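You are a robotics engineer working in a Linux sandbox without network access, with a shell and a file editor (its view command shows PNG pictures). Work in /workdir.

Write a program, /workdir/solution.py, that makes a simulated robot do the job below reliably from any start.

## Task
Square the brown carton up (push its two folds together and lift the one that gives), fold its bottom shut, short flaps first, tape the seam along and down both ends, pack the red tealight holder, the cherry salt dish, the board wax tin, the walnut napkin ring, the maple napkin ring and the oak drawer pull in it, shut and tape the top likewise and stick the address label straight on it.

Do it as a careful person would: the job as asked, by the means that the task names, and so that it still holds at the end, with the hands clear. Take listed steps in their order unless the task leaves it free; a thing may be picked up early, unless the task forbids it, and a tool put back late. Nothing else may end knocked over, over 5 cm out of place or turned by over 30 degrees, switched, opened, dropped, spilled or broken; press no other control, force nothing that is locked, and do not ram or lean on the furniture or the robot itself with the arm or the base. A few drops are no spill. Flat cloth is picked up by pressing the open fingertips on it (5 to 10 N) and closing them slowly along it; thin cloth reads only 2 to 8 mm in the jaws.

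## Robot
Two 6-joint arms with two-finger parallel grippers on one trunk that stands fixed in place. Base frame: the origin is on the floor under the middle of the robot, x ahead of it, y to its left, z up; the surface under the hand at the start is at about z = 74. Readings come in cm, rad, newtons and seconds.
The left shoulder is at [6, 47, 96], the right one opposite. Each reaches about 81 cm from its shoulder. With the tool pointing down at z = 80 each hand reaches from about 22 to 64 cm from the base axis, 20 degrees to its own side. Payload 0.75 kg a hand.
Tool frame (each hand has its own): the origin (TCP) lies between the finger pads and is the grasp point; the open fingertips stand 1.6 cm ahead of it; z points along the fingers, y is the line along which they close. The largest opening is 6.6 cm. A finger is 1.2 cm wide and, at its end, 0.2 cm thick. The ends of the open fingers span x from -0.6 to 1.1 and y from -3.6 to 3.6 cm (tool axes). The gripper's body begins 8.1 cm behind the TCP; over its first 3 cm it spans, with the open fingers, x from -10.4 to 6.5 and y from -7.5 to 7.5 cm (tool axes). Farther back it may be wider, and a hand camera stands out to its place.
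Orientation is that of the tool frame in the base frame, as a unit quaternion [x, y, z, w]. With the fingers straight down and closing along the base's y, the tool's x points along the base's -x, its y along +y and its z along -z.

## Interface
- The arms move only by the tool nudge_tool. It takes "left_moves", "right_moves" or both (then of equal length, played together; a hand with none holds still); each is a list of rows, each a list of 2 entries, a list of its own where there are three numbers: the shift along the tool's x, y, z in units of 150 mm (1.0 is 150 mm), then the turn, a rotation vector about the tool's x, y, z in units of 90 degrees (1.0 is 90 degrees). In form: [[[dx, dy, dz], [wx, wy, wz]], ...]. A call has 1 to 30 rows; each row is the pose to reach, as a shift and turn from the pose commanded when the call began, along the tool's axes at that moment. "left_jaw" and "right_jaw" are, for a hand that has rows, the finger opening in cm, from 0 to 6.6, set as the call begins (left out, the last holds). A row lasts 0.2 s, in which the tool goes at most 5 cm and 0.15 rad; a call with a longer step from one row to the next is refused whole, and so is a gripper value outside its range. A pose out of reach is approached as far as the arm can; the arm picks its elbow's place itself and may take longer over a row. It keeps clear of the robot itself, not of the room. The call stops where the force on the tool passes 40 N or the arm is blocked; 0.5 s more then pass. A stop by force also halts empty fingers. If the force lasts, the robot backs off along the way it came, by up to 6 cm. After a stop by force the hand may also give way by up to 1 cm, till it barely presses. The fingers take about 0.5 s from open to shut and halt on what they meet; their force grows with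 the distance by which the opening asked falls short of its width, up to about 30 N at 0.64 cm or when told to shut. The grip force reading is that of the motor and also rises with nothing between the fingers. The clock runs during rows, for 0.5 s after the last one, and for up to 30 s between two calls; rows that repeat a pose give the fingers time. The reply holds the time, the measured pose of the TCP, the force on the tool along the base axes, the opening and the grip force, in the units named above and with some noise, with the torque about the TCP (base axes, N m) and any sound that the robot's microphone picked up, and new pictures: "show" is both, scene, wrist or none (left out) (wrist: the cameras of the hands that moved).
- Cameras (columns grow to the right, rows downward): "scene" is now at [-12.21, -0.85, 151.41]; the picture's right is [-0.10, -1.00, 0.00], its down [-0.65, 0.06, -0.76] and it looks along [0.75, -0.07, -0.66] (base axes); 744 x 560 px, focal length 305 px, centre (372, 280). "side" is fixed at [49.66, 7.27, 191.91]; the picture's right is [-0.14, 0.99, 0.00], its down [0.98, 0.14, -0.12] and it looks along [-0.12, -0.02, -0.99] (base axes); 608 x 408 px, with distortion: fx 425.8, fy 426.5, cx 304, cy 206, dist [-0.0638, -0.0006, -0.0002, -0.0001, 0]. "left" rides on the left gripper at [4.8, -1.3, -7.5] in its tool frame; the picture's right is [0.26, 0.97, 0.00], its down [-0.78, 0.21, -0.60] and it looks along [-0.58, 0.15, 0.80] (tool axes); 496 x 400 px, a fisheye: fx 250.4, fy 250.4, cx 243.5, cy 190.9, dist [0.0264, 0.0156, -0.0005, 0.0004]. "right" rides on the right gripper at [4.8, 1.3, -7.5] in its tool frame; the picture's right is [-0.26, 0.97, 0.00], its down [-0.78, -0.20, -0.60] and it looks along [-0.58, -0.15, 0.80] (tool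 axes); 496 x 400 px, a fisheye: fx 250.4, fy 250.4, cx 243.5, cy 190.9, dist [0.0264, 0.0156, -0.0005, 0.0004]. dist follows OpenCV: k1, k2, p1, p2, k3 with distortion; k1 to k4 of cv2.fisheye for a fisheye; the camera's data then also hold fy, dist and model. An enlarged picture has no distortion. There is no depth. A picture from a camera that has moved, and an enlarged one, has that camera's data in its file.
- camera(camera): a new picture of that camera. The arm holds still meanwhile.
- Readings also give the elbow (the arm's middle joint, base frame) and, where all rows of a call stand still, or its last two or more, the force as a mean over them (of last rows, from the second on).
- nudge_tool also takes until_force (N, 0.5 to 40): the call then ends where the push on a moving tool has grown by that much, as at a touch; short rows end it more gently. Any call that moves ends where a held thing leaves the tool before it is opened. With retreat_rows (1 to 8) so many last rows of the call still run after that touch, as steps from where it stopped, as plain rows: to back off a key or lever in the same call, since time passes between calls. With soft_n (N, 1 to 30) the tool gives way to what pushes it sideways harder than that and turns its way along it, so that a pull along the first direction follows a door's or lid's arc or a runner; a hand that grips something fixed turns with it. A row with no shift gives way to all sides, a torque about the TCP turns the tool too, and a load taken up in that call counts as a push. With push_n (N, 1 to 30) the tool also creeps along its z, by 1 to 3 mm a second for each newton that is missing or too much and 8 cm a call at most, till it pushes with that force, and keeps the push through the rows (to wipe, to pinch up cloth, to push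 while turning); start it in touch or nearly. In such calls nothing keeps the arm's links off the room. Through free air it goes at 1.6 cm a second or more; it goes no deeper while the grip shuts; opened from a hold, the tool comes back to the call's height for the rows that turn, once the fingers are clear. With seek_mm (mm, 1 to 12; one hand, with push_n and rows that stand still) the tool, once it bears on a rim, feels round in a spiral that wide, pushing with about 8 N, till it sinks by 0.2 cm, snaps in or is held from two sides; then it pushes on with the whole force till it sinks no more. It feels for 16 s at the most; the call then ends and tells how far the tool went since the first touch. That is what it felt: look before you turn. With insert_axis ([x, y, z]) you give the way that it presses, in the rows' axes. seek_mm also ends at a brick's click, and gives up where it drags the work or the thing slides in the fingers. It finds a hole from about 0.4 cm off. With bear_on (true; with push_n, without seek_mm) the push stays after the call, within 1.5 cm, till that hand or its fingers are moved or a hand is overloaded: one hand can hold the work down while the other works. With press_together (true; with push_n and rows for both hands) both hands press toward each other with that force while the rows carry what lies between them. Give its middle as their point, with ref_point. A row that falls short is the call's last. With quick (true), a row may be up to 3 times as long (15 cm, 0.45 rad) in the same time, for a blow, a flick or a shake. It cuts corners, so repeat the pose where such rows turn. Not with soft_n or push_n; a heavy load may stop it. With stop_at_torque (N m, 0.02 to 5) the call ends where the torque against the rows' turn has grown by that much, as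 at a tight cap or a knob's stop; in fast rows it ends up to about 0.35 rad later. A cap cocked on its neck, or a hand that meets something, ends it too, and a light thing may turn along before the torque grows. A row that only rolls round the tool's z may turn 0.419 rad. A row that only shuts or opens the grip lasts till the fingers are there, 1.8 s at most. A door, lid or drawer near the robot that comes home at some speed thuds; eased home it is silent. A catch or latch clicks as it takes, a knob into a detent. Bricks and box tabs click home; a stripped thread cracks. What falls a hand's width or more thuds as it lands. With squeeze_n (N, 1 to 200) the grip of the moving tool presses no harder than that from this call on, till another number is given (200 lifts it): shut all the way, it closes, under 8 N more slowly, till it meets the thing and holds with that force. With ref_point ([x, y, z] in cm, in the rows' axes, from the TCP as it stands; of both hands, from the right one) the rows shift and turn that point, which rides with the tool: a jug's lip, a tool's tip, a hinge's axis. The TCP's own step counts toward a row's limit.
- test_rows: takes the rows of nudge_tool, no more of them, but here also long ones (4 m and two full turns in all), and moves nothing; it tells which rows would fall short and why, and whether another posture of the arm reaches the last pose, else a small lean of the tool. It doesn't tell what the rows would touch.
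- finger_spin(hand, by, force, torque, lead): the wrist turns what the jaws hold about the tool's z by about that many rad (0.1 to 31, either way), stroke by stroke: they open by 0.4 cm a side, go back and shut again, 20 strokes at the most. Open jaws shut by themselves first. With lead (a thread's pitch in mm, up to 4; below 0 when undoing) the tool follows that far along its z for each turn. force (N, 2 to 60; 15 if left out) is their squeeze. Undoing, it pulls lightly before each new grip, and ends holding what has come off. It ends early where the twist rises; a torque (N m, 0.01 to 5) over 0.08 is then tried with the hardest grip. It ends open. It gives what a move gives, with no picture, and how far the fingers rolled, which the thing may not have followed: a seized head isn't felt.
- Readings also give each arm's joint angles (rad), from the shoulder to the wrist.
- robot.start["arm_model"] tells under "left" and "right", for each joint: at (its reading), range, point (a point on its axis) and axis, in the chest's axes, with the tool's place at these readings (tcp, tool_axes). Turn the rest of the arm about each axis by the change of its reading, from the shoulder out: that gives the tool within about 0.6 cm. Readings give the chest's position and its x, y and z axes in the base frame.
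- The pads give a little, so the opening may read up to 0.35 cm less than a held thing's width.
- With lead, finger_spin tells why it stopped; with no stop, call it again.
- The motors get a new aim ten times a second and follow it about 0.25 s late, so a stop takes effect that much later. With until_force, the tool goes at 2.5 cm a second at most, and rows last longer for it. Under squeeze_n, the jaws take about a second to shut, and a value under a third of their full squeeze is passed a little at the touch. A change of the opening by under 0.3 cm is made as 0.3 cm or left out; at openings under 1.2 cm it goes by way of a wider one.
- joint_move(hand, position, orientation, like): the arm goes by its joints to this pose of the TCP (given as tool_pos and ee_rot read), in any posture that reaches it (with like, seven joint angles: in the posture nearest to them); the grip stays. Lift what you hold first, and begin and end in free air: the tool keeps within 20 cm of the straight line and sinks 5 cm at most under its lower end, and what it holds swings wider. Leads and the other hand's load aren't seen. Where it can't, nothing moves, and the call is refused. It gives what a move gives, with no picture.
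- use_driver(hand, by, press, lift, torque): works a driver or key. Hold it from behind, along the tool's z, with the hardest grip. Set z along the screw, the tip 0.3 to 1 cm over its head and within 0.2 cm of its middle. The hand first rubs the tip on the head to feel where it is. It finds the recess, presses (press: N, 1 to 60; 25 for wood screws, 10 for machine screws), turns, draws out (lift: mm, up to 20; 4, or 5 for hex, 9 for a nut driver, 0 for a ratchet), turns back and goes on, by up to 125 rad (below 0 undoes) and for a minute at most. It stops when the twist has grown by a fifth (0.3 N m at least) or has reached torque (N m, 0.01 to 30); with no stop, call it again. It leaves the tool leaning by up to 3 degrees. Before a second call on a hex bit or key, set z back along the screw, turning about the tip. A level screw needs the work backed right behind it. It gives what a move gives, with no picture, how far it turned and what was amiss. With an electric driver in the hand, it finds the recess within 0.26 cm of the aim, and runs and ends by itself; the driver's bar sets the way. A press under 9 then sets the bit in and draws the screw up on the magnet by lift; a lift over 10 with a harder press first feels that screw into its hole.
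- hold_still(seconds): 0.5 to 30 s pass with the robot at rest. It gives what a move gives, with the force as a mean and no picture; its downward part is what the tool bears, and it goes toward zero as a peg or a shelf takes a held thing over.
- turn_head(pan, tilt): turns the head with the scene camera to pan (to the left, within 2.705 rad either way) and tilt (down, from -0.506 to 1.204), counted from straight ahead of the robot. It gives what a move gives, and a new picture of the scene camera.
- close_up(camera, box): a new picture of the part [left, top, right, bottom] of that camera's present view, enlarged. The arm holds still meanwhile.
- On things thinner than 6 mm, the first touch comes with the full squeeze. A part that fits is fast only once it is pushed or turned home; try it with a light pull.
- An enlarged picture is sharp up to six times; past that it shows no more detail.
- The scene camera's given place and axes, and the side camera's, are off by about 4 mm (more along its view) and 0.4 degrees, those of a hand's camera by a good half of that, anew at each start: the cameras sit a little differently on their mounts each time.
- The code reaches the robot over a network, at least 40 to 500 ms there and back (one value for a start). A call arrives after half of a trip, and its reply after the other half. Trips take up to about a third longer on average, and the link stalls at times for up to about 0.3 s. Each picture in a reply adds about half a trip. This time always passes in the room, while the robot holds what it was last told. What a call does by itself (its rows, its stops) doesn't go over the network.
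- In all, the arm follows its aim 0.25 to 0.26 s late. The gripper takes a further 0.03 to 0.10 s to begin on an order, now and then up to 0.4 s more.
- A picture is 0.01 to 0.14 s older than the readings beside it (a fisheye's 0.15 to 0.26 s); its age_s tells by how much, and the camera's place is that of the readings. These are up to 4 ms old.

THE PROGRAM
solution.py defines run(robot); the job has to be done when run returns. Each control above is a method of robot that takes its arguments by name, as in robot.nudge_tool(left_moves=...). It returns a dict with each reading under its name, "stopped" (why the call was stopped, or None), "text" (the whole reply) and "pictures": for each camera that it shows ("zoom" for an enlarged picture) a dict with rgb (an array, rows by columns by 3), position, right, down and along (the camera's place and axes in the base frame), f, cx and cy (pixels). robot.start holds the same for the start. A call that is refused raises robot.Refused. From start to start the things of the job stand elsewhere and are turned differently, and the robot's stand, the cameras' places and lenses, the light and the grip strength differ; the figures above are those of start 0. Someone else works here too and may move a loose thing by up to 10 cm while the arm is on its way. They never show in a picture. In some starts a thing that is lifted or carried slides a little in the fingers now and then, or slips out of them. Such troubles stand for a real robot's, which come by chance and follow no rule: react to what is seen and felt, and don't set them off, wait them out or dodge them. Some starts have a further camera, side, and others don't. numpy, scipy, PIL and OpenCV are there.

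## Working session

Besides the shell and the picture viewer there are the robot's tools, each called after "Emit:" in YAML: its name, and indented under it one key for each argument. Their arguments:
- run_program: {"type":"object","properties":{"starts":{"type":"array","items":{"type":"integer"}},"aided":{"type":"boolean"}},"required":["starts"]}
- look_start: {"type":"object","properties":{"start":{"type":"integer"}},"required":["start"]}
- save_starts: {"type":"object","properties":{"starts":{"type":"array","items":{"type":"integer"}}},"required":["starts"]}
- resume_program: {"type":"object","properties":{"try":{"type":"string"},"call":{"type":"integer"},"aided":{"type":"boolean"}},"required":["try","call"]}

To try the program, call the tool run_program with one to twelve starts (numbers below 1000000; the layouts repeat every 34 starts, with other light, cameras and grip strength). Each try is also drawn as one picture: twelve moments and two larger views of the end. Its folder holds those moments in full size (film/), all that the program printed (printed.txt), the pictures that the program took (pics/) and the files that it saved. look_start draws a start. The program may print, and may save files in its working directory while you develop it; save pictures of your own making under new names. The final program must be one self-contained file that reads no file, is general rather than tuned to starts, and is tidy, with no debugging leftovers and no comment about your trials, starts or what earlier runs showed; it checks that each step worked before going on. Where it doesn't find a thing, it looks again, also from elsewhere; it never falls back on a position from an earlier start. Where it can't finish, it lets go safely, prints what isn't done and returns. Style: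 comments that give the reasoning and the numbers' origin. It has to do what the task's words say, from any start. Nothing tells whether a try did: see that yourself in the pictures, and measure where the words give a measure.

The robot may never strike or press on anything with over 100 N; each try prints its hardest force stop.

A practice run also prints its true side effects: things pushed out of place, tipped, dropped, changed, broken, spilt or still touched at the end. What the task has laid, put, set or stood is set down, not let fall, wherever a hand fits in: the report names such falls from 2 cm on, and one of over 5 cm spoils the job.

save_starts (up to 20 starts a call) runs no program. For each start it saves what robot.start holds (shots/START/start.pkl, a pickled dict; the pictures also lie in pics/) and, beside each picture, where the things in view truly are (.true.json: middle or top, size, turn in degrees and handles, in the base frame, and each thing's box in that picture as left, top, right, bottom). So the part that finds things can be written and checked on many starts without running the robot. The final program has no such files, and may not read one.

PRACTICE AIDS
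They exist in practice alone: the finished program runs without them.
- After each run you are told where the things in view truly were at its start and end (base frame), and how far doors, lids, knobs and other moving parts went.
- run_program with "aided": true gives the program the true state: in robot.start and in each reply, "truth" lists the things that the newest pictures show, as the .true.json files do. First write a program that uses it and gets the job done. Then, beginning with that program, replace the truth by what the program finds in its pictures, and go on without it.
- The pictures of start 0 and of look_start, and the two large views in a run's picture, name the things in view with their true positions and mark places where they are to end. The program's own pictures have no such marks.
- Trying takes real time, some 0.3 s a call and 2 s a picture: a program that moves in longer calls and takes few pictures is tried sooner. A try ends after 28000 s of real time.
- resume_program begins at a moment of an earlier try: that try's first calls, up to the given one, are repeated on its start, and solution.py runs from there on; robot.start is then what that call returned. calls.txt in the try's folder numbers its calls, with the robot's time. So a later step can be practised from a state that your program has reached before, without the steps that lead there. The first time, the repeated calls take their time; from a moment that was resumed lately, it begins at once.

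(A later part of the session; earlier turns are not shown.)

```bash
cd /workdir/dev; cat base.py; cat mk.sh; cat mock.py
```

```text
import numpy as np, json, time, pickle, re
import cv2
from scipy.spatial.transform import Rotation as Rot
from PIL import Image
np.set_printoptions(precision=2, suppress=True, linewidth=200)
rad=np.radians; deg=np.degrees
X,Y,Z=np.eye(3)
def unit(v):
    v=np.asarray(v,float); return v/np.linalg.norm(v)
def rot(axis,ang): return Rot.from_rotvec(unit(axis)*ang).as_matrix()
def rotvec(R): return Rot.from_matrix(R).as_rotvec()
def frame(z,y):
    z=unit(z); y=unit(np.asarray(y,float)-z*np.dot(y,z)); return np.column_stack([np.cross(y,z),y,z])
def frame_zx(z,x):
    z=unit(z); x=unit(np.asarray(x,float)-z*np.dot(x,z)); return np.column_stack([x,np.cross(z,x),z])
def V(*a): return np.array(a,float)
DOWN=frame(-Z,Y)
SIDE={'left':1.0,'right':-1.0}
LO=V(-3.054,-1.815,0.035,-3.054,-1.8326,-3.054); HI=V(3.054,1.2217,3.107,3.054,2.199,3.054)
UP,FORE,HAND,BEND=30.59,30.0,20.0,0.1974
def fk0(hand,q):
    s=SIDE[hand]
    R1=rot(Z,-s*q[0]); sh=V(6,47*s,96)
    el=sh+R1@rot(Y,q[1]+BEND)@Z*UP
    R3=R1@rot(Y,q[1]+q[2]); wr=el+R3@Z*FORE
    R=R3@rot(Z,-s*q[3])@rot(Y,q[4])@rot(Z,-s*q[5])
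    return wr+R@Z*HAND,R,el,wr
def ik0(hand,p,R):
    s=SIDE[hand]; w=p-R[:,2]*HAND-V(6,47*s,96)
    d=np.linalg.norm(w); c=(d*d-UP*UP-FORE*FORE)/(2*UP*FORE)
    if abs(c)>1: return []
    e=np.arccos(c); a=np.arctan2(np.hypot(w[0],w[1]),w[2])-np.arctan2(FORE*np.sin(e),UP+FORE*np.cos(e))
    q1=-s*np.arctan2(w[1],w[0]); q2=a-BEND; q3=e+BEND
    M=(rot(Z,-s*q1)@rot(Y,q2+q3)).T@R
    out=[]
    for sg in (1,-1):
        q5=sg*np.arccos(np.clip(M[2,2],-1,1))
        q4=np.arctan2(sg*M[1,2],sg*M[0,2]); q6=np.arctan2(sg*M[2,1],-sg*M[2,0])
        q=V(q1,q2,q3,-s*q4,q5,-s*q6)
        out.append(q)
    return out
CAL={h:[np.zeros(6),np.zeros(3)] for h in SIDE}
def cal27():
    CAL['left']=[rad([-1.28,.09,-.48,3.84,.05,0]),V(-.17,.27,-.03)]; CAL['right']=[rad([-.38,-.12,-.15,1.76,3.77,0]),V(1.26,-.28,-.16)]
def fk(hand,q):
    p,R,el,wr=fk0(hand,q+CAL[hand][0]); c=CAL[hand][1]; return p+c,R,el+c,wr+c
def ik(hand,p,R):
    qs=[(q-CAL[hand][0]+np.pi)%(2*np.pi)-np.pi for q in ik0(hand,p-CAL[hand][1],R)]
    return [q for q in qs if np.all(q>=LO) and np.all(q<=HI)]
SOFT=rad([0.5,0.14,0.14,1.0,0.4,4.0]); RUB=rad([0.1,0.23,0.2,0.18,0.22,0.17]); BIAS=rad([0,0.2,-0.14,0,0,-0.1])
def torques(h,q,loads):
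    s=SIDE[h]; p,R,el,wr=fk0(h,q); sh=V(6,47*s,96); R1=rot(Z,-s*q[0]); R3=R1@rot(Y,q[1]+q[2])
    ax=[(-s*Z,sh),(R1@Y,sh),(R1@Y,el),(-s*R3@Z,wr),(R3@rot(Z,-s*q[3])@Y,wr),(-s*R[:,2],wr)]
    fs=[(-9.81*m*Z,c,j) for m,c,j in [(0.8,sh+0.7*(el-sh),1),(0.75,(el+wr)/2,2),(0.12,wr+3*R[:,2],4),(0.75,wr+R@V(-1,0,10),5)]]+[(F,p+R@c,5) for F,c in loads]
    return np.array([sum(np.cross(c-o,F)@a for F,c,j in fs if j>=i)/100 for i,(a,o) in enumerate(ax)])
def lag(h,q,way,loads=(),press=()):
    t=torques(h,q,loads)*SOFT
    return (torques(h,q,list(loads)+list(press))*SOFT if press else t)+BIAS-way*(RUB+0.55*np.abs(t))
def q6(q7): return np.delete(np.asarray(q7,float),2)
def q7(q): return [float(v) for v in np.insert(q,2,0.0)]

def log(*a):
    with open('log.txt','a') as f: print(*a,file=f)
class Bot:
    def __init__(s,robot):
        s.rb=robot; s.r=robot.start; s.cmd={}; s.nom={}; s.qd={}; s.way={h:np.zeros(6) for h in SIDE}; s.load={h:[] for h in SIDE}; s.push={h:np.zeros(3) for h in SIDE}; s.push_at={h:V(0,0,1.6) for h in SIDE}; s.n=0; s.lenient=False; s.quiet=False; s.heard=[]; s.truth={}; s.seen={}
        for h in SIDE: s.sync(h)
        s.take(s.r,False)
    def take(s,r,count=True):
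        if count: s.n+=1
        if 'left_tool_pos' in r: s.r=r
        if r.get('truth'): s.truth={t['name']:t for t in r['truth']}; s.seen.update(s.truth)
        return r
    def read(s,h): return np.array(s.r[h+'_tool_pos'],float),Rot.from_quat(s.r[h+'_ee_rot']).as_matrix()
    def pose(s,h):
        q=s.q(h); p,R=fk(h,q)[:2]; return p+s.read(h)[0]-fk0(h,q)[0],R
    def sync(s,h): s.cmd[h]=s.pose(h); s.nom[h]=s.read(h); s.qd[h]=s.q(h)
    def force(s,h): return np.array(s.r[h+'_force'],float)
    def q(s,h): return q6(s.r[h+'_joint angles'])
    def jmove(s,h,p,R,like=None):
        qs=ik(h,p,R)
        if not qs: log('  UNREACHABLE jmove',h,p); raise SystemExit
        like=s.q(h) if like is None else like
        q=min(qs,key=lambda a:np.abs(a-like).sum()); s.way[h]=np.clip((q-s.q(h))/rad(2),-1,1)*0.7; s.qd[h]=q
        q=q-lag(h,q,s.way[h],s.load[h]); p0,R0=fk0(h,q)[:2]
        r=s.take(s.rb.joint_move(hand=h,position=[float(v) for v in p0],orientation=[float(v) for v in Rot.from_matrix(R0).as_quat()],like=q7(q)))
        s.cmd[h]=(np.array(p,float),R); s.nom[h]=(p0,R0); s.push[h]=np.zeros(3)
        if r['stopped']: log('  jmove stopped',r['stopped']); s.sync(h)
        return r
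    def move(s,left=None,right=None,step=4.0,turn=0.12,hold=0,press={},**kw):
        ways={h:([w] if isinstance(w,tuple) else list(w)) for h,w in (('left',left),('right',right)) if w is not None}
        n=max(len(w) for w in ways.values())
        rows={h:[] for h in ways}; push={h:[] for h in ways}; last={h:s.cmd[h]+(s.push[h],) for h in ways}
        for i in range(n):
            tg={h:w[min(i,len(w)-1)] for h,w in ways.items()}
            tg={h:(np.asarray(t[0],float),last[h][1] if t[1] is None else t[1],t[2] if len(t)>2 else np.zeros(3)) for h,t in tg.items()}
            k=1
            for h in ways:
                k=max(k,int(np.ceil(max(np.linalg.norm(tg[h][0]-last[h][0])/step,np.linalg.norm(tg[h][2]-last[h][2])/step/4)-1e-6)),int(np.ceil(np.linalg.norm(rotvec(last[h][1].T@tg[h][1]))/turn-1e-6)))
            for h in ways:
                p0,R0,F0=last[h]; p1,R1,F1=tg[h]; w=rotvec(R0.T@R1)
                rows[h]+=[(p0+(p1-p0)*j/k,R0@Rot.from_rotvec(w*j/k).as_matrix()) for j in range(1,k+1)]
                push[h]+=[F0+(F1-F0)*j/k for j in range(1,k+1)]
                last[h]=tg[h]
        nom={h:[] for h in ways}
        for h in ways:
            q=s.qd[h]; w=s.way[h]
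            for i,(p,R) in enumerate(rows[h]):
                qs=ik(h,p,R)
                if not qs: log(f'  UNREACHABLE {h} row {i} of {len(rows[h])}',p); raise SystemExit
                q2=min(qs,key=lambda a:np.abs(a-q).sum())
                if np.abs(q2-q).max()>0.9: log(f'  JUMP {h} row {i} of {len(rows[h])}',q,q2); raise SystemExit
                w=np.clip(w+(q2-q)/rad(0.08),-1,1); q=q2
                nom[h].append(fk0(h,q-lag(h,q,w,s.load[h],press.get(h,[])+[(push[h][i],s.push_at[h])]))[:2])
            s.qd[h]=q; s.way[h]=w; s.push[h]=last[h][2]
        rows0,nom0=rows,nom; rows={h:[] for h in ways}; nom={h:[] for h in ways}
        for i in range(len(next(iter(rows0.values())))):
            prev={h:nom0[h][i-1] if i else s.nom[h] for h in ways}
            k=max(int(np.ceil(max(np.linalg.norm(nom0[h][i][0]-prev[h][0])/4.9,np.linalg.norm(rotvec(prev[h][1].T@nom0[h][i][1]))/0.148,1e-6))) for h in ways)
            for h in ways:
                (p0,R0),(p1,R1)=prev[h],nom0[h][i]
                for j in range(1,k+1): rows[h].append(rows0[h][i]); nom[h].append((p0+(p1-p0)*j/k,R0@Rot.from_rotvec(rotvec(R0.T@R1)*j/k).as_matrix()))
        for h in ways: rows[h]+=[rows[h][-1]]*hold; nom[h]+=[nom[h][-1]]*hold
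        N=len(next(iter(rows.values())))
        for a in range(0,N,30):
            args=dict(kw)
            for h in ways:
                p0,R0=s.nom[h]
                if 'axis' in args: args['insert_axis']=(s.cmd[h][1].T@args.pop('axis')).tolist()
                args[h+'_moves']=[[(R0.T@(p-p0)/15).tolist(),(rotvec(R0.T@R)/(np.pi/2)).tolist()] for p,R in nom[h][a:a+30]]
            r=s.take(s.rb.nudge_tool(**args))
            for h in ways:
                s.cmd[h]=rows[h][a:a+30][-1]; s.nom[h]=nom[h][a:a+30][-1]
                if r['stopped']: s.sync(h)
            ex=[l for l in r['text'].split('\n') if not re.match(r'(time|left_|right_|chest|head|truth)',l) and 'joints allow' not in l and 'stops so far' not in l and l.strip()]
            if r['stopped']: ex=[l for l in ex if r['stopped'][:20] not in l]
            s.heard+=[w.strip() for l in ex if l.startswith('heard') for w in l[6:].split(',')]
            if s.quiet: ex=[l for l in ex if not l.startswith('heard')]
            if ex: log('  text:',' / '.join(ex)[:300])
            if r['stopped']:
                log('  stopped:',r['stopped'].replace('stopped in ','').replace('the force on the tool ','').replace('changed by as much as was asked','TOUCH').split(';')[0][:150])
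                if 'until_force' not in kw and not s.lenient: s.st('STOP'); raise SystemExit
                break
        return r
    def arc(s,h,p,R,q0=None):
        q0=s.qd[h] if q0 is None else q0; qs=ik(h,p,R)
        if not qs: log('  UNREACHABLE arc',h,p); raise SystemExit
        q=min(qs,key=lambda a:np.abs(a-q0).sum()+9*(a[4]*q0[4]<0)); k=int(np.abs(q-q0).max()/0.11)+1
        return [fk(h,q0+(q-q0)*j/k)[:2] for j in range(1,k+1)]
    def rel(s,h,d,**kw):
        return s.move(**{h:(s.cmd[h][0]+np.asarray(d,float),None)},**kw)
    def jaw(s,h,w,n=3,**kw):
        return s.move(**{h:s.cmd[h]+(s.push[h],),h+'_jaw':w},hold=n-1,**kw)
    def shot(s,name,cam='scene',box=None):
        r=s.take(s.rb.camera(camera=cam) if box is None else s.rb.close_up(camera=cam,box=[int(b) for b in box]))
        pic=r['pictures'][cam if box is None else 'zoom']
        if box is None and cam=='scene': s.sc=pic
        if name: Image.fromarray(pic['rgb']).save(f'{name}.png')
        return pic
    def st(s,tag='',hands='lr',tr=None):
        with open('rec.pkl','ab') as fh: pickle.dump(dict(n=s.n,tag=tag,state={k:v for k,v in s.__dict__.items() if k not in('rb','r','sc')},cmd=dict(s.cmd),truth=dict(s.seen),r={k:v for k,v in s.r.items() if k not in('pictures','text','truth','arm_model')}),fh)
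        o=f'[{s.n}] {tag}'; f=lambda v,n=1:','.join(f'{x:.{n}f}' for x in v)
        for h in SIDE:
            if h[0] in hands:
                p,R=s.pose(h); o+=f' | {h[0]} p={f(p)} e={f(p-s.cmd[h][0])} F={f(s.force(h),0)} w={s.r[h+"_gripper_width"]}'
        log(o+(' | '+s.trs(tr) if tr else ''))
    def restore(s,run,n):
        import glob
        with open(glob.glob(f'/workdir/runs/{run:03d}_*')[0]+'/rec.pkl','rb') as f:
            while True:
                r=pickle.load(f)
                if r['n']>=n: break
        assert r['n']==n; s.__dict__.update(r['state']); s.take(s.r,False)
    def fake(s,name,**kw):
        if getattr(type(s.rb),'is_mock',False): s.seen[name].update(kw)
    def tr(s): log('    T:',s.trs('all'))
    def trs(s,keys):
        o=[]
        for n,t in s.truth.items():
            if n=='brown carton': o.insert(0,f'C {t["centre"]} yaw {t["yaw"]:.0f} tilt {t["tilt"]}')
            elif 'now' in t: o.append(''.join(w[0] for w in n[13:].replace(" flap","").replace("bottom","B").replace("top","T").split())+f'={t["now"]:.0f}')
        return ' '.join(sorted(x for x in o if keys=='all' or x[0]=='C' or x[:2] in keys.split()))
def project(pic,P):
    d=np.asarray(P,float)-pic['position']
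    x,y,z=d@pic['right'],d@pic['down'],d@pic['along']
    m=pic.get('model')
    if m=='fisheye':
        r=np.hypot(x,y)+1e-12; t=np.arctan2(r,z); k=pic['dist']; t2=t*t
        td=t*(1+t2*(k[0]+t2*(k[1]+t2*(k[2]+t2*k[3])))); u,v=x*td/r,y*td/r
    else:
        u,v=x/z,y/z
        if m=='radial':
            k1,k2,p1,p2,k3=pic['dist']; r2=u*u+v*v; g=1+r2*(k1+r2*(k2+r2*k3))
            u,v=u*g+2*p1*u*v+p2*(r2+2*u*u),v*g+p1*(r2+2*v*v)+2*p2*u*v
    return np.stack([pic['cx']+pic['f']*u,pic['cy']+pic.get('fy',pic['f'])*v],-1)
def ray(pic,uv):
    uv=np.asarray(uv,float); u=(uv[...,0]-pic['cx'])/pic['f']; v=(uv[...,1]-pic['cy'])/pic.get('fy',pic['f'])
    m=pic.get('model'); w=np.ones_like(u)
    if m=='fisheye':
        td=np.hypot(u,v)+1e-12; t=td.copy(); k=pic['dist']
        for _ in range(8):
            t2=t*t; t=td/(1+t2*(k[0]+t2*(k[1]+t2*(k[2]+t2*k[3]))))
        u,v,w=u*np.sin(t)/td,v*np.sin(t)/td,np.cos(t)
    elif m=='radial':
        k1,k2=pic['dist'][:2]; a,b=u,v
        for _ in range(8):
            r2=a*a+b*b; g=1+r2*(k1+r2*k2); a,b=u/g,v/g
        u,v=a,b
    d=u[...,None]*pic['right']+v[...,None]*pic['down']+w[...,None]*pic['along']
    return d/np.linalg.norm(d,axis=-1,keepdims=True)
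def at_height(pic,uv,z):
    d=ray(pic,uv); return pic['position']+d*((z-pic['position'][2])/d[...,2])[...,None]
def boxat(pic,P,half):
    c=project(pic,P); k=pic['f']*half/np.dot(np.asarray(P)-pic['position'],pic['along']); H,W=pic['rgb'].shape[:2]
    return [max(0,c[0]-k),max(0,c[1]-k*H/W),min(W,c[0]+k),min(H,c[1]+k*H/W)]

def tip(p,R,y=0.0,x=0.0): return (np.asarray(p,float)-R@V(x,y,1.6),R)
CAM_AT={'left':V(4.8,-1.3,-7.5),'right':V(4.8,1.3,-7.5)}
def settle(b,h,p,R=None,n=3,tol=0.08,axes=V(1,1,1)):
    for i in range(n):
        e=(p-b.pose(h)[0])*axes
        if np.abs(e).max()<tol: break
        b.move(**{h:(b.cmd[h][0]+e,R)},hold=1)
def flat(b):
    c=b.seen['brown carton']; a=rad(c['yaw']); u=V(np.cos(a),np.sin(a),0); v=np.cross(Z,u)
    c0=V(*c['centre']); c0[2]=74; A=c0-11*u
    return A,A+22*u,A+38*u,u,v
#!/bin/bash
cd /workdir/dev; cat base.py "$@" > ../solution.py; date
"""dry run: python3 mock.py RUN TAG  -> runs solution.py kinematically from that record"""
import sys,os,glob,pickle,runpy,copy
sys.path.insert(0,'/workdir/dev')
import util; from base import *
run=glob.glob(f'/workdir/runs/{int(sys.argv[1]):03d}_*')[0]; st=run.split('start')[1]
S=pickle.load(open(f'/workdir/shots/{int(st)%34}/start.pkl','rb'))
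rs=util.recs(run); seen={}
for r in rs:
    seen.update(r['truth'])
    if r['n']>=int(sys.argv[2]): break
class M:
    Refused=RuntimeError; is_mock=True
    def __init__(s):
        s.r=dict(r['r']); s.r['truth']=list(seen.values()); s.r['text']=''; s.r['stopped']=None; s.r['pictures']=dict(S['pictures']); s.r['pictures']['zoom']=S['pictures']['scene']; s.start=dict(s.r); s.n=0
    def put(s,h,p,R,like=None):
        qs=[q for q in ik0(h,p,R) if np.all(q>=LO) and np.all(q<=HI)]; q0=q6(like if like is not None else s.r[h+'_joint angles'])
        if qs: s.r[h+'_joint angles']=q7(min(qs,key=lambda a:np.abs(a-q0).sum()))
        s.r[h+'_tool_pos']=list(p); s.r[h+'_ee_rot']=list(Rot.from_matrix(R).as_quat())
    def nudge_tool(s,**k):
        for h in SIDE:
            if h+'_moves' in k:
                p=np.array(s.r[h+'_tool_pos']); R=Rot.from_quat(s.r[h+'_ee_rot']).as_matrix()
                rows=k[h+'_moves']
                if 'until_force' in k: rows=rows[:max(1,len(rows)//2)]
                for d,w in rows: s.put(h,p+R@np.array(d)*15,R@Rot.from_rotvec(np.array(w)*np.pi/2).as_matrix())
        for h in SIDE:
            if h+'_jaw' in k: s.r[h+'_gripper_width']=max(k[h+'_jaw'],2.2)
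        o=dict(s.r)
        if 'until_force' in k: o['stopped']='changed by as much as was asked'
        return o
    def joint_move(s,hand,position,orientation,like=None):
        s.put(hand,np.array(position),Rot.from_quat(orientation).as_matrix(),like); return dict(s.r)
    def __getattr__(s,n): return lambda **k: dict(s.r)
os.makedirs('/tmp/mock',exist_ok=True); os.chdir('/tmp/mock')
for f in glob.glob('*'): os.remove(f)
try: runpy.run_path('/workdir/solution.py')['run'](M()); print('mock ok')
except SystemExit: print('mock ABORT', open('log.txt').read()[-500:])
```

```bash
cd /workdir/dev; cat lib3.py lib6.py e23.py
```

```text
# gun frame: origin roller centre, axes a (handle->head), d (belly), w (plate side)
th=np.linspace(0,2*np.pi,24,endpoint=False)
GUN_HULL=np.vstack([np.c_[1.22*np.cos(th),1.22*np.sin(th),0*th+w] for w in (-2.5,2.6)]+[np.c_[-11.4+5.25*np.cos(th),-5.9+5.25*np.sin(th),0*th+w] for w in (-2.4,2.4)]+[[(0.3,0.6,2.9),(0.3,-0.6,2.9),(-17.5,-1.5,2.9),(-17.5,-8,2.9),(-10,-8,2.9),(-29,-3.4,1.7)]])
def gun_true(b):
    g=b.seen['red tape gun']; C=V(*g['centre']); H=V(*g['handles'][0]); u=unit(C-H)
    w=np.cross(u,b.pose('right')[1][:,1]); w=unit(w)
    a=rot(w,rad(10.25))@u; d=np.cross(w,a)
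    return C+14*a+5.1*d,np.column_stack([a,d,w])
def recal(b,tag='',use=True):
    p,R=b.pose('right'); r,G=gun_true(b); T=R.T@(r-p); Gt=R.T@G
    log(f'  {tag} TCP in gun frame',-Gt.T@T,'slant %.0f'%deg(np.arcsin(Gt[2,0])),'yaw %.0f'%deg(np.arcsin(Gt[1,0])),'w',b.r['right_gripper_width'],'M',b.r['right_moment'])
    if use and np.linalg.norm(T-b.T)<12: b.T=T; b.Gt=Gt
def gtool(b,c,G):
    R=G@b.Gt.T; return (c-R@b.T,R)
def gframe(p,e):
    p=rad(p); a=e*np.cos(p)-Z*np.sin(p); d=-e*np.sin(p)-Z*np.cos(p); return np.column_stack([a,d,np.cross(a,d)])
def gp(b,c,p,e): return gtool(b,c,gframe(p,e))
def grab_gun(b,be=30,ahead=3.8,z=76.3):
    g=b.seen['red tape gun']; ya=rad(g['yaw']); a=V(np.cos(ya),np.sin(ya),0); d=np.cross(a,Z)
    H=V(*g['handles'][0]); be=rad(be); Rg=frame(a*np.sin(be)-Z*np.cos(be),d)
    P=H+ahead*a; P[2]=z
    b.jmove('right',P+26*Z,Rg)
    b.move(right=[(P+8*Z,Rg)],right_jaw=5)
    b.move(right=[(P,Rg)],step=2); b.shot(None)
    b.jaw('right',0,n=6); b.st('gripped','r')
    if b.r['right_gripper_width']<1.5: raise SystemExit
    p0,R0=b.pose('right'); G0=np.column_stack([a,d,-Z]); r0=V(*g['centre'])+14*a+5.1*d
    b.Gt=R0.T@G0; b.T=R0.T@(r0-p0); recal(b,'grip',False)
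    b.load['right']=[(-0.42*9.81*Z,b.T+b.Gt@V(-12.5,-5,0.5))]
    G1=gframe(65,a); w=rotvec(G1@G0.T); way=[]
    for t in np.linspace(0,1,11)[1:]:
        G=Rot.from_rotvec(w*t).as_matrix()@G0; c=r0.copy(); c[2]=74-(GUN_HULL@G[2]).min()+np.interp(t,[0,0.2,0.5,1],[0,0.6,0.8,8]); way.append(gtool(b,c,G))
    b.gun_way=[(p0,R0)]+way
    for k in (2,5,10):
        b.move(right=way[{2:0,5:2,10:5}[k]:k],step=1.5,turn=0.07); recal(b,f'up {k}',k==10)
    return c
def gst(b,tag,hands='lr'):
    r,G=gun_true(b); a=G[:,0]; cc,e2,n2=upb(b); r=r-cc; p,R=b.pose('right'); v=p+R@b.T-cc
    b.st(f'{tag} rigid {v@e2:.1f},{v[2]:.1f} roller {r@e2:.1f},{r@n2:.1f},{r[2]:.1f} p {deg(np.arctan2(-a[2],a@e2)):.0f} lean {deg(np.arcsin(a@n2)):.0f}',hands,tr='bB fB')
def upb(b):
    c=b.seen['brown carton']; a=rad(c['yaw']); e=V(np.cos(a),np.sin(a),0)
    if e[0]<0: e=-e
    n=np.cross(Z,e)
    return V(*c['centre'])+8.2*n+5.2*Z,e,n
def hold2(b,c,e,n,at=-6.5):
    t=rad(40); RH=frame(-Z*np.cos(t)+e*np.sin(t),n)
    b.jmove('left',tip(c+at*e+14*Z+6*n,RH)[0],RH)
    b.move(left=tip(c+at*e+8*Z,RH),left_jaw=6.6); b.st('above','l',tr='bB fB')
    b.move(left=tip(c+at*e+0.0*Z,RH),step=1); b.st('hold','l',tr='bB fB')
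    return RH
def put_gun(b):
    way=b.gun_way[::-1]
    b.move(right=way[0],step=2)
    b.move(right=way,step=1.5,turn=0.07); b.load['right']=[]
    b.jaw('right',5,n=4); p,R=b.cmd['right']; b.move(right=[(p+10*Z,R),(p+28*Z,R)]); b.st('gun back','r')
def gun_at(b,r,pitch,e,F=np.zeros(3)):
    G=gframe(pitch,e); arm=G@b.Gt.T@b.T; give=rad(np.cross(arm,F)@G[:,2]/100/0.095)
    return (r-arm,rot(G[:,2],-give)@G@b.Gt.T,F)
def reach_ok(b,h,poses):
    p0,R0=b.nom[h]; rows=[]
    for t in poses:
        q=min(ik(h,*t[:2]),key=lambda a:np.abs(a-b.qd[h]).sum()); p,R=fk0(h,q)[:2]
        rows.append([(R0.T@(p-p0)/15).tolist(),(rotvec(R0.T@R)/(np.pi/2)).tolist()])
    return b.take(b.rb.test_rows(**{h+'_moves':rows}))['text']
def tape(b,pose,T,pn=35,N=8,D=2):
    c,e,n=pose(b); c0=c.copy()
    def state():
        r,G=gun_true(b); a=G[:,0]; c1,e1,n1=pose(b); r=r-c1
        return f'({r@e1:.1f},{r@n1:.1f},{r[2]:.1f}) p{deg(np.arctan2(-a[2],a@e)):.0f} w{b.r["right_gripper_width"]} yaw{deg(np.arcsin(G[:,2]@e)):.0f} lean{deg(np.arcsin(G[2,2])):.0f} e={b.pose("right")[0]-b.cmd["right"][0]} dc={c1-c0}'.replace('  ',' ')
    def go(*P,**kw):
        b.heard=[]; b.move(right=[gun_at(b,c+x*e+z*Z,p,e,fe*e+fz*Z) for x,z,p,fe,fz in P],**dict(dict(step=0.7,turn=0.05),**kw)); h=''.join(w[0] for w in b.heard)
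        b.st(f'{P[-1]} {h} '+state(),''); return h
    b.quiet=True; b.push_at['right']=b.T
    RH=frame(-Z+0.15*e,n)
    b.jmove('left',tip(c-4*e+14*Z+4*n,RH)[0],RH,like=NAT)
    b.move(left=tip(c-4*e+7*Z,RH),left_jaw=6.6)
    b.move(left=[tip(c-4*e+4.5*Z,RH),tip(c-4*e+0.5*Z,RH)+(6*Z,),tip(c-4*e,RH)+(15*Z,)],step=1); b.st('hold','l',tr=T)
    W=12.57
    b.move(right=[gun_at(b,c+17*e+3*Z,85,e)],step=2.5,turn=0.06)
    go((W+1.5,-5,92,0,0),step=2); go((W,-5.5,105,0,0))
    go((W,-5.5,105,N,0)); go((W,-3.5,105,N,-D)); go((W,-1.2,105,N,-D))
    go((W,-1,100,0,0),(W+1,0,95,0,0),(W,2.6,90,0,0),(10,2.6,88,0,0),step=1)
    go((10,1.3,88,0,N)); go((7.5,1.3,88,D,N))
    RS=pusher(n,38,n)
    b.move(left=[tip(c-4*e+1.5*Z,RH),tip(c-5*e+5*Z+2*n,RH),tip(c-4*e+6*Z+10*n,RH)],step=2); b.st('lifted','l',tr=T)
    b.move(left=b.arc('left',*tip(c+0*e+5*Z+9*n,RS)),left_jaw=0); b.move(left=[tip(c+1.5*Z+6.5*n,RS),tip(c+0.2*Z+6.5*n,RS)+(18*Z,)],step=1); b.st('hold2','l',tr=T)
    go((0,1.3,82,D,N)); go((-9.8,1.3,78,D,N)); go((-10,1.4,76,0,0),(-10.5,2.6,70,0,0))
    go((-14.5,2.3,pn,0,0),(-14,-1.3,pn,0,0),step=1.2,turn=0.08)
    go((-W,-1.3,pn,0,0)); go((-W,-1.3,pn,-N-1,0)); go((-W,-3.5,pn,-N-1,D)); go((-W,-5.5,pn,-N-1,D))
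    go((-W,-5.5,pn,0,0),(-W-2,-5,pn+10,0,0)); go((-16,0,65,0,0),(-16,7,75,0,0),step=2,turn=0.08)
    b.move(right=[gun_at(b,c-15*e-22*n+8*Z,70,e)],step=2); recal(b,'after',False)
    b.move(left=[(b.cmd['left'][0]+3*Z,None),(b.cmd['left'][0]+14*Z+6*n,None)])
def run(robot):
    cal27(); b=Bot(robot); b.restore(61,220); b.heard=[]
    b.jmove('left',PARK['left'],DOWN,like=NAT); b.jmove('right',V(25,-40,115),DOWN,like=NAT); b.shot(None)
    grab_gun(b); b.jaw('right',0,n=1,squeeze_n=200); b.st('gun','r')
    c,e,n=upr(b)
    for pn in (25,35,45):
        log(pn,reach_ok(b,'right',[gun_at(b,c+x*e+z*Z,p,e,f*e) for x,z,p,f in [(0,10,80,0),(-14.5,10,pn,0),(-12.6,6.6,pn,-9),(-12.6,2.4,pn,-9),(-14.5,2.3,pn,0),(-12.6,-1.3,pn,-9),(-12.6,-5.5,pn,-9)]])[:400])
    tape(b,upr,'bT fT')
    b.shot('g1','scene',b.bx); put_gun(b); b.shot(None)
    R=frame_zx(-Z*0.9+n*0.4,e); b.jmove('right',c+19*e-6*n+14*Z,R)
    b.move(right=(c+17*e-3*n+3*Z,R)); b.shot('g4','right'); b.st('look')
```

```bash
cd /workdir; cat runs/062_start27/log.txt | cut -c1-230; ls runs/062_start27 runs/062_start27/pics; cat dev/util.py; cat dev/lib4.py dev/lib5.py
```

```text
[228] gripped | r p=41.1,-29.1,76.2 e=-0.1,0.0,-0.1 F=-3,-2,3 w=2.18
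  grip TCP in gun frame [-19.69  -3.38   0.67] slant 30 yaw -1 w 2.18 M [-0.16, -0.17, -0.1]
  up 2 TCP in gun frame [-19.81  -3.26   0.65] slant 32 yaw -2 w 2.17 M [0.0, 0.18, 0.02]
  up 5 TCP in gun frame [-19.89  -3.42   0.74] slant 33 yaw -2 w 2.17 M [-0.01, 0.24, -0.07]
  up 10 TCP in gun frame [-20.04  -3.41   0.74] slant 33 yaw -2 w 2.17 M [-0.13, 0.2, -0.06]
[232] gun | r p=55.8,-31.3,102.6 e=0.2,0.0,0.2 F=-5,1,-4 w=2.17
25 every row is in reach
35 every row is in reach
45 every row is in reach
[238] hold | l p=31.7,2.0,86.1 e=0.1,-0.0,0.2 F=-0,1,15 w=6.44 | C [31.1, -7.2, 79.2] yaw 149 tilt 90 bT=90 fT=90
[240] (14.07, -5, 92, 0, 0)  (14.0,-0.1,-5.2) p92 w2.17 yaw0 lean-0 e=[-0.1 -0.06 -0.23] dc=[0. 0. 0.]
[241] (12.57, -5.5, 105, 0, 0)  (12.6,0.1,-5.4) p105 w2.17 yaw0 lean0 e=[ 0.01 -0.03 -0.02] dc=[0. 0. 0.]
[242] (12.57, -5.5, 105, 8, 0) r (12.8,0.0,-5.4) p106 w2.55 yaw-1 lean1 e=[ 0.45 -0.27 0.17] dc=[0. 0. 0.]
[243] (12.57, -3.5, 105, 8, -2) sr (12.7,-0.4,-3.4) p106 w2.65 yaw-1 lean-0 e=[ 0.19 -0.22 0.25] dc=[0. 0. 0.]
[244] (12.57, -1.2, 105, 8, -2)  (12.5,-0.3,-1.1) p106 w2.65 yaw-1 lean-0 e=[ 0.19 -0.21 0.18] dc=[0. 0. 0.]
[245] (10, 2.6, 88, 0, 0)  (10.3,1.1,1.7) p87 w2.17 yaw0 lean4 e=[ 0.02 -0.05 -0.33] dc=[0. 0. 0.]
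[246] (10, 1.3, 88, 0, 8) sr (10.5,1.2,1.4) p87 w2.18 yaw1 lean3 e=[0.26 0.  0.65] dc=[0. 0. 0.]
[247] (7.5, 1.3, 88, 2, 8) r (5.9,0.6,1.4) p92 w2.17 yaw1 lean2 e=[-0.19 0.03 0.36] dc=[0. 0. 0.]
[248] lifted | l p=36.9,10.7,92.1 e=0.0,0.1,0.1 F=4,-5,-0 w=6.57 | C [31.1, -7.2, 79.2] yaw 149 tilt 90 bT=90 fT=90
[250] hold2 | l p=39.0,6.6,85.8 e=-0.2,0.3,-0.0 F=-5,6,19 w=0.0 | C [31.1, -7.2, 79.2] yaw 149 tilt 90 bT=90 fT=90
[251] (0, 1.3, 82, 2, 8) rrr (-2.7,0.8,1.5) p88 w2.17 yaw1 lean3 e=[-0.35 0.05 0.39] dc=[0. 0. 0.]
[252] (-9.8, 1.3, 78, 2, 8) rr (-12.7,-0.3,-0.3) p85 w2.17 yaw0 lean0 e=[-0.6  0.12 -1.2 ] dc=[0. 0. 0.]
[253] (-10.5, 2.6, 70, 0, 0)  (-10.2,0.7,2.1) p70 w2.17 yaw-1 lean2 e=[ 0.09 0.08 -0.05] dc=[0. 0. 0.]
[254] (-14, -1.3, 35, 0, 0)  (-13.6,1.1,-1.4) p35 w2.17 yaw-1 lean3 e=[0.01 0.12 0.1 ] dc=[0. 0. 0.]
[255] (-12.57, -1.3, 35, 0, 0)  (-12.7,0.8,-1.4) p36 w2.17 yaw-1 lean2 e=[-0.31 0.18 0.22] dc=[0. 0. 0.]
[256] (-12.57, -1.3, 35, -9, 0) r (-12.9,-0.7,-1.6) p37 w2.58 yaw4 lean1 e=[-0.1  0.15 0.36] dc=[ 0.1 -0.2 0. ]
[257] (-12.57, -3.5, 35, -9, 2) rsr (-13.0,-1.8,-5.4) p39 w2.58 yaw5 lean-2 e=[ 0.51 -0.33 -0.65] dc=[ 0.1 -0.2 0. ]
[258] (-12.57, -5.5, 35, -9, 2) r (-13.0,-1.0,-7.0) p39 w2.58 yaw4 lean-1 e=[ 0.49 -0.05 -0.23] dc=[ 0.1 -0.2 0. ]
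[259] (-14.57, -5, 45, 0, 0)  (-17.0,0.7,-7.4) p54 w2.35 yaw-1 lean2 e=[-0.07 -0.13 -0.22] dc=[ 0.1 -0.2 0. ]
[260] (-16, 7, 75, 0, 0) s (-18.2,1.5,6.2) p82 w2.31 yaw-1 lean5 e=[ 0.12 -0.04 0.01] dc=[ 0.1 -0.2 0. ]
  after TCP in gun frame [-20.85  -3.33   1.  ] slant 38 yaw 4 w 2.28 M [0.05, 0.23, 0.09]
[268] gun back | r p=40.9,-28.9,104.3 e=-0.1,0.1,0.1 F=0,0,-3 w=4.98
[272] look | l p=42.4,11.6,100.6 e=0.1,0.2,0.7 F=1,-1,-1 w=0.0 | r p=48.2,-11.4,87.5 e=-0.1,0.1,0.1 F=1,0,1 w=4.98
runs/062_start27:
calls.txt
film
film.png
g1.png
g4.png
log.txt
pics
printed.txt
rec.pkl
solution.py

runs/062_start27/pics:
358_zoom.json
358_zoom.png
361_scene.json
361_scene.png
365_scene.json
365_scene.png
403_zoom.json
403_zoom.png
409_scene.json
409_scene.png
412_right.json
412_right.png
import sys,glob,json,os
sys.path.insert(0,'/workdir/dev')
from base import *
def load(path):
    path=path.replace('.png','')
    d=json.load(open(path+'.json'))
    for k in ('position','right','down','along','dist'):
        if k in d: d[k]=np.array(d[k],float)
    d['rgb']=np.array(Image.open(path+'.png').convert('RGB')); return d
def montage(files,out='/tmp/m.png',cols=3,w=520):
    ims=[]
    for f in files:
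        im=cv2.imread(f) if isinstance(f,str) else np.ascontiguousarray(f[...,::-1])
        h=int(w*0.753); k=min(w/im.shape[1],h/im.shape[0]); im=cv2.resize(im,None,fx=k,fy=k,interpolation=cv2.INTER_AREA if k<1 else cv2.INTER_CUBIC)
        c=np.zeros((h,w,3),np.uint8); c[:im.shape[0],:im.shape[1]]=im[:h,:w]
        if isinstance(f,str): cv2.putText(c,os.path.basename(f)[:-4],(4,16),0,0.55,(0,255,255),1,cv2.LINE_AA)
        ims.append(c)
    while len(ims)%cols: ims.append(ims[0]*0)
    cv2.imwrite(out,np.vstack([np.hstack(ims[i:i+cols]) for i in range(0,len(ims),cols)]))
def lastrun(): return sorted(glob.glob('/workdir/runs/*'),key=lambda p:int(os.path.basename(p).split('_')[0]))[-1]
if __name__=='__main__':
    a=sys.argv[1:]; cols=int(a[0]); w=int(a[1]); fs=[]
    for p in a[2:]: fs+=sorted(glob.glob(p if p.startswith('/') or p.startswith('runs') else lastrun()+'/'+p))
    montage(fs,cols=cols,w=w); print(len(fs))
def rect(pic,o,a,b,ra,rb,s=36,grid=2,gamma=0.6):
    A,B=np.meshgrid(np.arange(ra[0],ra[1],1/s),np.arange(rb[0],rb[1],1/s))
    uv=project(pic,o+A[...,None]*a+B[...,None]*b).astype(np.float32)
    im=cv2.remap(pic['rgb'],uv[...,0],uv[...,1],cv2.INTER_CUBIC)
    im=np.clip(255*(im/255.)**gamma,0,255).astype(np.uint8)
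    if grid:
        for v in range(ra[0],ra[1],grid):
            x=int((v-ra[0])*s); cv2.line(im,(x,0),(x,9999),(0,0,255),1); cv2.putText(im,str(v),(x+2,12),0,0.45,(200,0,0),1)
        for v in range(rb[0],rb[1],grid):
            y=int((v-rb[0])*s); cv2.line(im,(0,y),(9999,y),(0,0,255),1); cv2.putText(im,str(v),(2,y+12),0,0.45,(200,0,0),1)
    return im

def recs(run=None):
    out=[]
    with open((run or lastrun())+'/rec.pkl','rb') as f:
        while True:
            try: out.append(pickle.load(f))
            except EOFError: return out
def jac(h,q):
    p,R=fk(h,q)[:2]; J=np.zeros((6,6))
    for i in range(6):
        d=np.zeros(6); d[i]=1e-5; p2,R2=fk(h,q+d)[:2]; J[:3,i]=(p2-p)/1e-5; J[3:,i]=rotvec(R2@R.T)/1e-5
    return J
GOODS={'red tealight holder':(5.2,3.4),'cherry salt dish':(5.6,3.0),'board wax tin':(5.5,2.3),'walnut napkin ring':(4.7,3.0),'maple napkin ring':(4.7,3.0),'oak drawer pull':(4.2,3.5)}
def upr(b):
    """upright carton: top centre, e, n"""
    c=b.seen['brown carton']; a=rad(c['yaw']); u=V(np.cos(a),np.sin(a),0); e=u if u[0]>0 else -u
    return V(*c['centre'])-8.2*np.cross(Z,u)+5.2*Z,e,np.cross(Z,e)
def dirn(psi): e=V(np.cos(rad(psi)),np.sin(rad(psi)),0); return e,np.cross(Z,e)
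def sides(m,psi,tilt,roll,gap):
    e,n=dirn(psi)
    return [tip(m+s*n*(8.4+gap),rot(e,s*rad(tilt))@rot(n,-rad(roll))@frame_zx(-s*n,-Z)) for s in (1,-1)]
def both(b,*P,F=0,**kw):
    H=[sides(*p) for p in P]; n=dirn(P[-1][1])[1]
    b.move(left=[h[0] for h in H],right=[h[1] for h in H],press={'left':[(F*n,V(0,0,1.6))],'right':[(-F*n,V(0,0,1.6))]},**kw)
def azim(e): return float(deg(np.arctan2(e[1],e[0])))
T_T='lT rT bT fT'
def pusher(toward,ang,block): return frame_zx(-(Z+np.tan(rad(ang))*unit(toward)),-unit(block))
def open_long(b,c,e,n,T=T_T):
    def S(sg,i,h,l): return tip(c+sg*n*(8.2-i)+Z*h,pusher(sg*n,l,n if sg>0 else 0.6*e-n))
    def go(P,**kw): b.move(left=[S(1,*p) for p in P],right=[S(-1,*p) for p in P],**kw)
    L,R=S(1,1,12,15),S(-1,1,12,15)
    b.jmove('left',L[0]+4*n+3*Z,L[1],like=V(0.8,0.5,1,0,1.5,0)); b.jmove('right',R[0]-4*n+3*Z,R[1],like=V(0.8,0.5,1,0,1.5,0))
    go([(2.5,10,12),(2.5,6.3,12)],left_jaw=0,right_jaw=0); b.st('pre',tr=T)
    for p in [(-2,6.3,10),(-5,4.5,10),(-6.5,2,10),(-6.5,0.3,10)]: go([p],step=1.2); b.st(f'{p}',tr=T)
    b.take(b.rb.hold_still(seconds=3))
    go([(-5,4,10),(-3,9,10),(-6,13,15)],step=2); b.st('open',tr=T)
def slot_tool(side,tau,sig,e):
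    n=np.cross(Z,e); return rot(e,rad(sig))@rot(n,rad(tau*side))@frame_zx(-Z,-side*e)
def pack_one(b,name,se,sn,shot=None):
    w,hh=GOODS[name]; g=b.seen[name]; P=V(*g['centre']); P[2]=75.2+1.9
    side=-1 if se>3 else 1; tau=18 if abs(se)>3 else -12; sig=18*np.sign(sn)
    c,e,n=upr(b); Rs=slot_tool(side,tau,sig,e); S=c+se*e+sn*n; S[2]=74.7+1.9+0.45*w*abs(np.sin(rad(sig)))+0.1
    at=lambda P,R:(P-0.7*R[:,2],R)
    qs=min(ik('left',*at(S+10*Z,Rs)),key=lambda q:abs(q[3]))
    others=[V(*b.seen[k]['centre']) for k in GOODS if k!=name]; best=None
    for yaw in (g['yaw']+np.arange(4)*90 if 'teal' in name else np.arange(0,360,10)):
        R=slot_tool(side,tau,0,dirn(yaw)[0])
        q=[[q for q in ik('left',*at(P+z*Z,R)) if abs(q[3])<2 and abs(q[5])<2.85] for z in (0,15)]
        if not all(q): continue
        room=min(np.linalg.norm((o-P-s*4.2*R[:,1])[:2]) for o in others for s in (1,-1))
        cost=abs(q[1][0][5]-qs[5])*0.2-min(room,5.5)
        if best is None or cost<best[0]: best=(cost,R,room)
    R=best[1]
    b.move(left=b.arc('left',*at(P+15*Z,R)),left_jaw=6.6,step=5,turn=0.14)
    b.move(left=[at(P+4*Z,R),at(P,R)],step=2)
    b.jaw('left',0,n=6,squeeze_n=20); wd=b.r['left_gripper_width']
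    b.move(left=[at(P+19*Z,R)],step=3)
    top=c+0.6*se*e+0.5*sn*n; top[2]=95.5; Rt=slot_tool(side,tau*0.5,-8,e)
    b.move(left=b.arc('left',*at(top,Rt)),step=5,turn=0.14)
    b.move(left=[at(S+9*Z,Rs),at(S+2*Z,Rs)],step=2); b.move(left=at(S,Rs),step=1); b.st(f'{name} w={wd} room {best[2]:.1f} '+str(b.seen[name]['centre']),'l',tr='none')
    if shot: b.shot(shot,'scene',b.bx)
    b.jaw('left',min(6.6,wd+0.8),n=4)
    b.move(left=[at(S+9*Z,Rs),at(top,Rt)],step=2)
    b.shot(None); c,e,n=upr(b)
    log('   ',' '.join('%s(%.1f,%.1f,%.1f)t%d'%(k.split()[-2][:4],d@e,d@n,d[2]+c[2]-74,b.seen[k]['tilt']) for k in GOODS for d in [V(*b.seen[k]['centre'])-c] if np.linalg.norm(d)<15),c,azim(e))
PARK={'left':V(30,27,108),'right':V(32,-27,108)}
NAT=V(0.8,0.5,1,0,1.5,0)
def on_flap(al,r,F):
    """(inward, up) of the fingertip on a flap's outer face at angle al, and of the flap's push on it"""
    a=rad(al); out=V(-np.cos(a),np.sin(a)); return r*V(np.sin(a),np.cos(a))+0.35*out,F*out
def short_flaps(b,c,e,n,far=150,wait=4,T=T_T):
    def S(sg,P,F,l):
        R=lean(sg*-n,15,sg*e,l)
        return tip(c+sg*(e*(11.17-P[0])+2.5*n)+Z*(P[1]-0.6),R)+(-sg*e*F[0]+Z*F[1],)
    def go(P,**kw): b.move(left=[S(-1,p,F,ll) for p,F,lr,ll in P],right=[S(1,p,F,lr) for p,F,lr,ll in P],**kw)
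    N=V(0,0); L0,R0=S(-1,(-2.8,6.3),N,15),S(1,(-2.8,6.3),N,-10)
    b.jmove('left',L0[0]+10*Z+6*n,L0[1],like=NAT); b.jmove('right',PARK['right'],R0[1],like=NAT)
    b.move(left=(L0[0]+5*Z,L0[1]),right=[(R0[0]-10*n+5*Z,R0[1]),(R0[0]+4*Z,R0[1])],left_jaw=0,right_jaw=0)
    go([((-2.8,6.3),N,-10,15)]); b.st('pre',tr=T)
    for al,r,F,lr,ll in [(-3,6.3,0,-8,15),(10,6.3,8,-3,15),(35,6.3,7,5,16),(65,6.2,7,12,18),(90,5.6,7,14,18),(115,5,6,9,10),(far-8,4.6,6,3,3),(far+2,4.4,7,0,0)]:
        go([on_flap(al,r,F)+(lr,ll)],step=1); b.st(f'{al}',tr=T)
    b.take(b.rb.hold_still(seconds=wait)); b.st('held',tr=T)
    go([((3.5,-1),N,3,5),((3,5),N,3,10),((3,9),N,-8,15)],step=1.5); b.st('free',tr=T)
    b.move(left=(b.cmd['left'][0]+8*Z+6*n,None),right=(b.cmd['right'][0]+6*Z-10*n,None))
def long_flaps(b,c,e,n,start=0,T=T_T):
    def S(sg,P,F,l):
        return tip(c+sg*n*(8.2-P[0])+Z*(P[1]-0.2),pusher(sg*n,l,n if sg>0 else 0.6*e-n))+(-sg*n*F[0]+Z*F[1],)
    def go(P,**kw): return b.move(left=[S(1,*p) for p in P],right=[S(-1,*p) for p in P],**kw)
    N=V(0,0); P0=on_flap(start,6.5,0)[0]+V(-3.2,0); l0=32
    for h,sg in (('left',1),('right',-1)):
        p,R=S(sg,P0+V(-1,12),N,l0)[:2]; b.jmove(h,p,R,like=NAT)
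    go([(P0,N,l0)],left_jaw=0,right_jaw=0); b.st('pre',tr=T)
    for al,r,F in [(start,6.5,0),(start+12,6.5,4),(max(start+30,0),6.5,7),(35,6.5,8),(60,6.5,8),(80,6.3,8),(90,6.3,10)]:
        go([on_flap(al,r,F)+(32,)],step=1); b.st(f'{al}',tr=T)
    b.take(b.rb.hold_still(seconds=5))
    go([((4.5,4),N,30),((2,8),N,30),((0,14),N,30)],step=1.5); b.st('back',tr=T)
```

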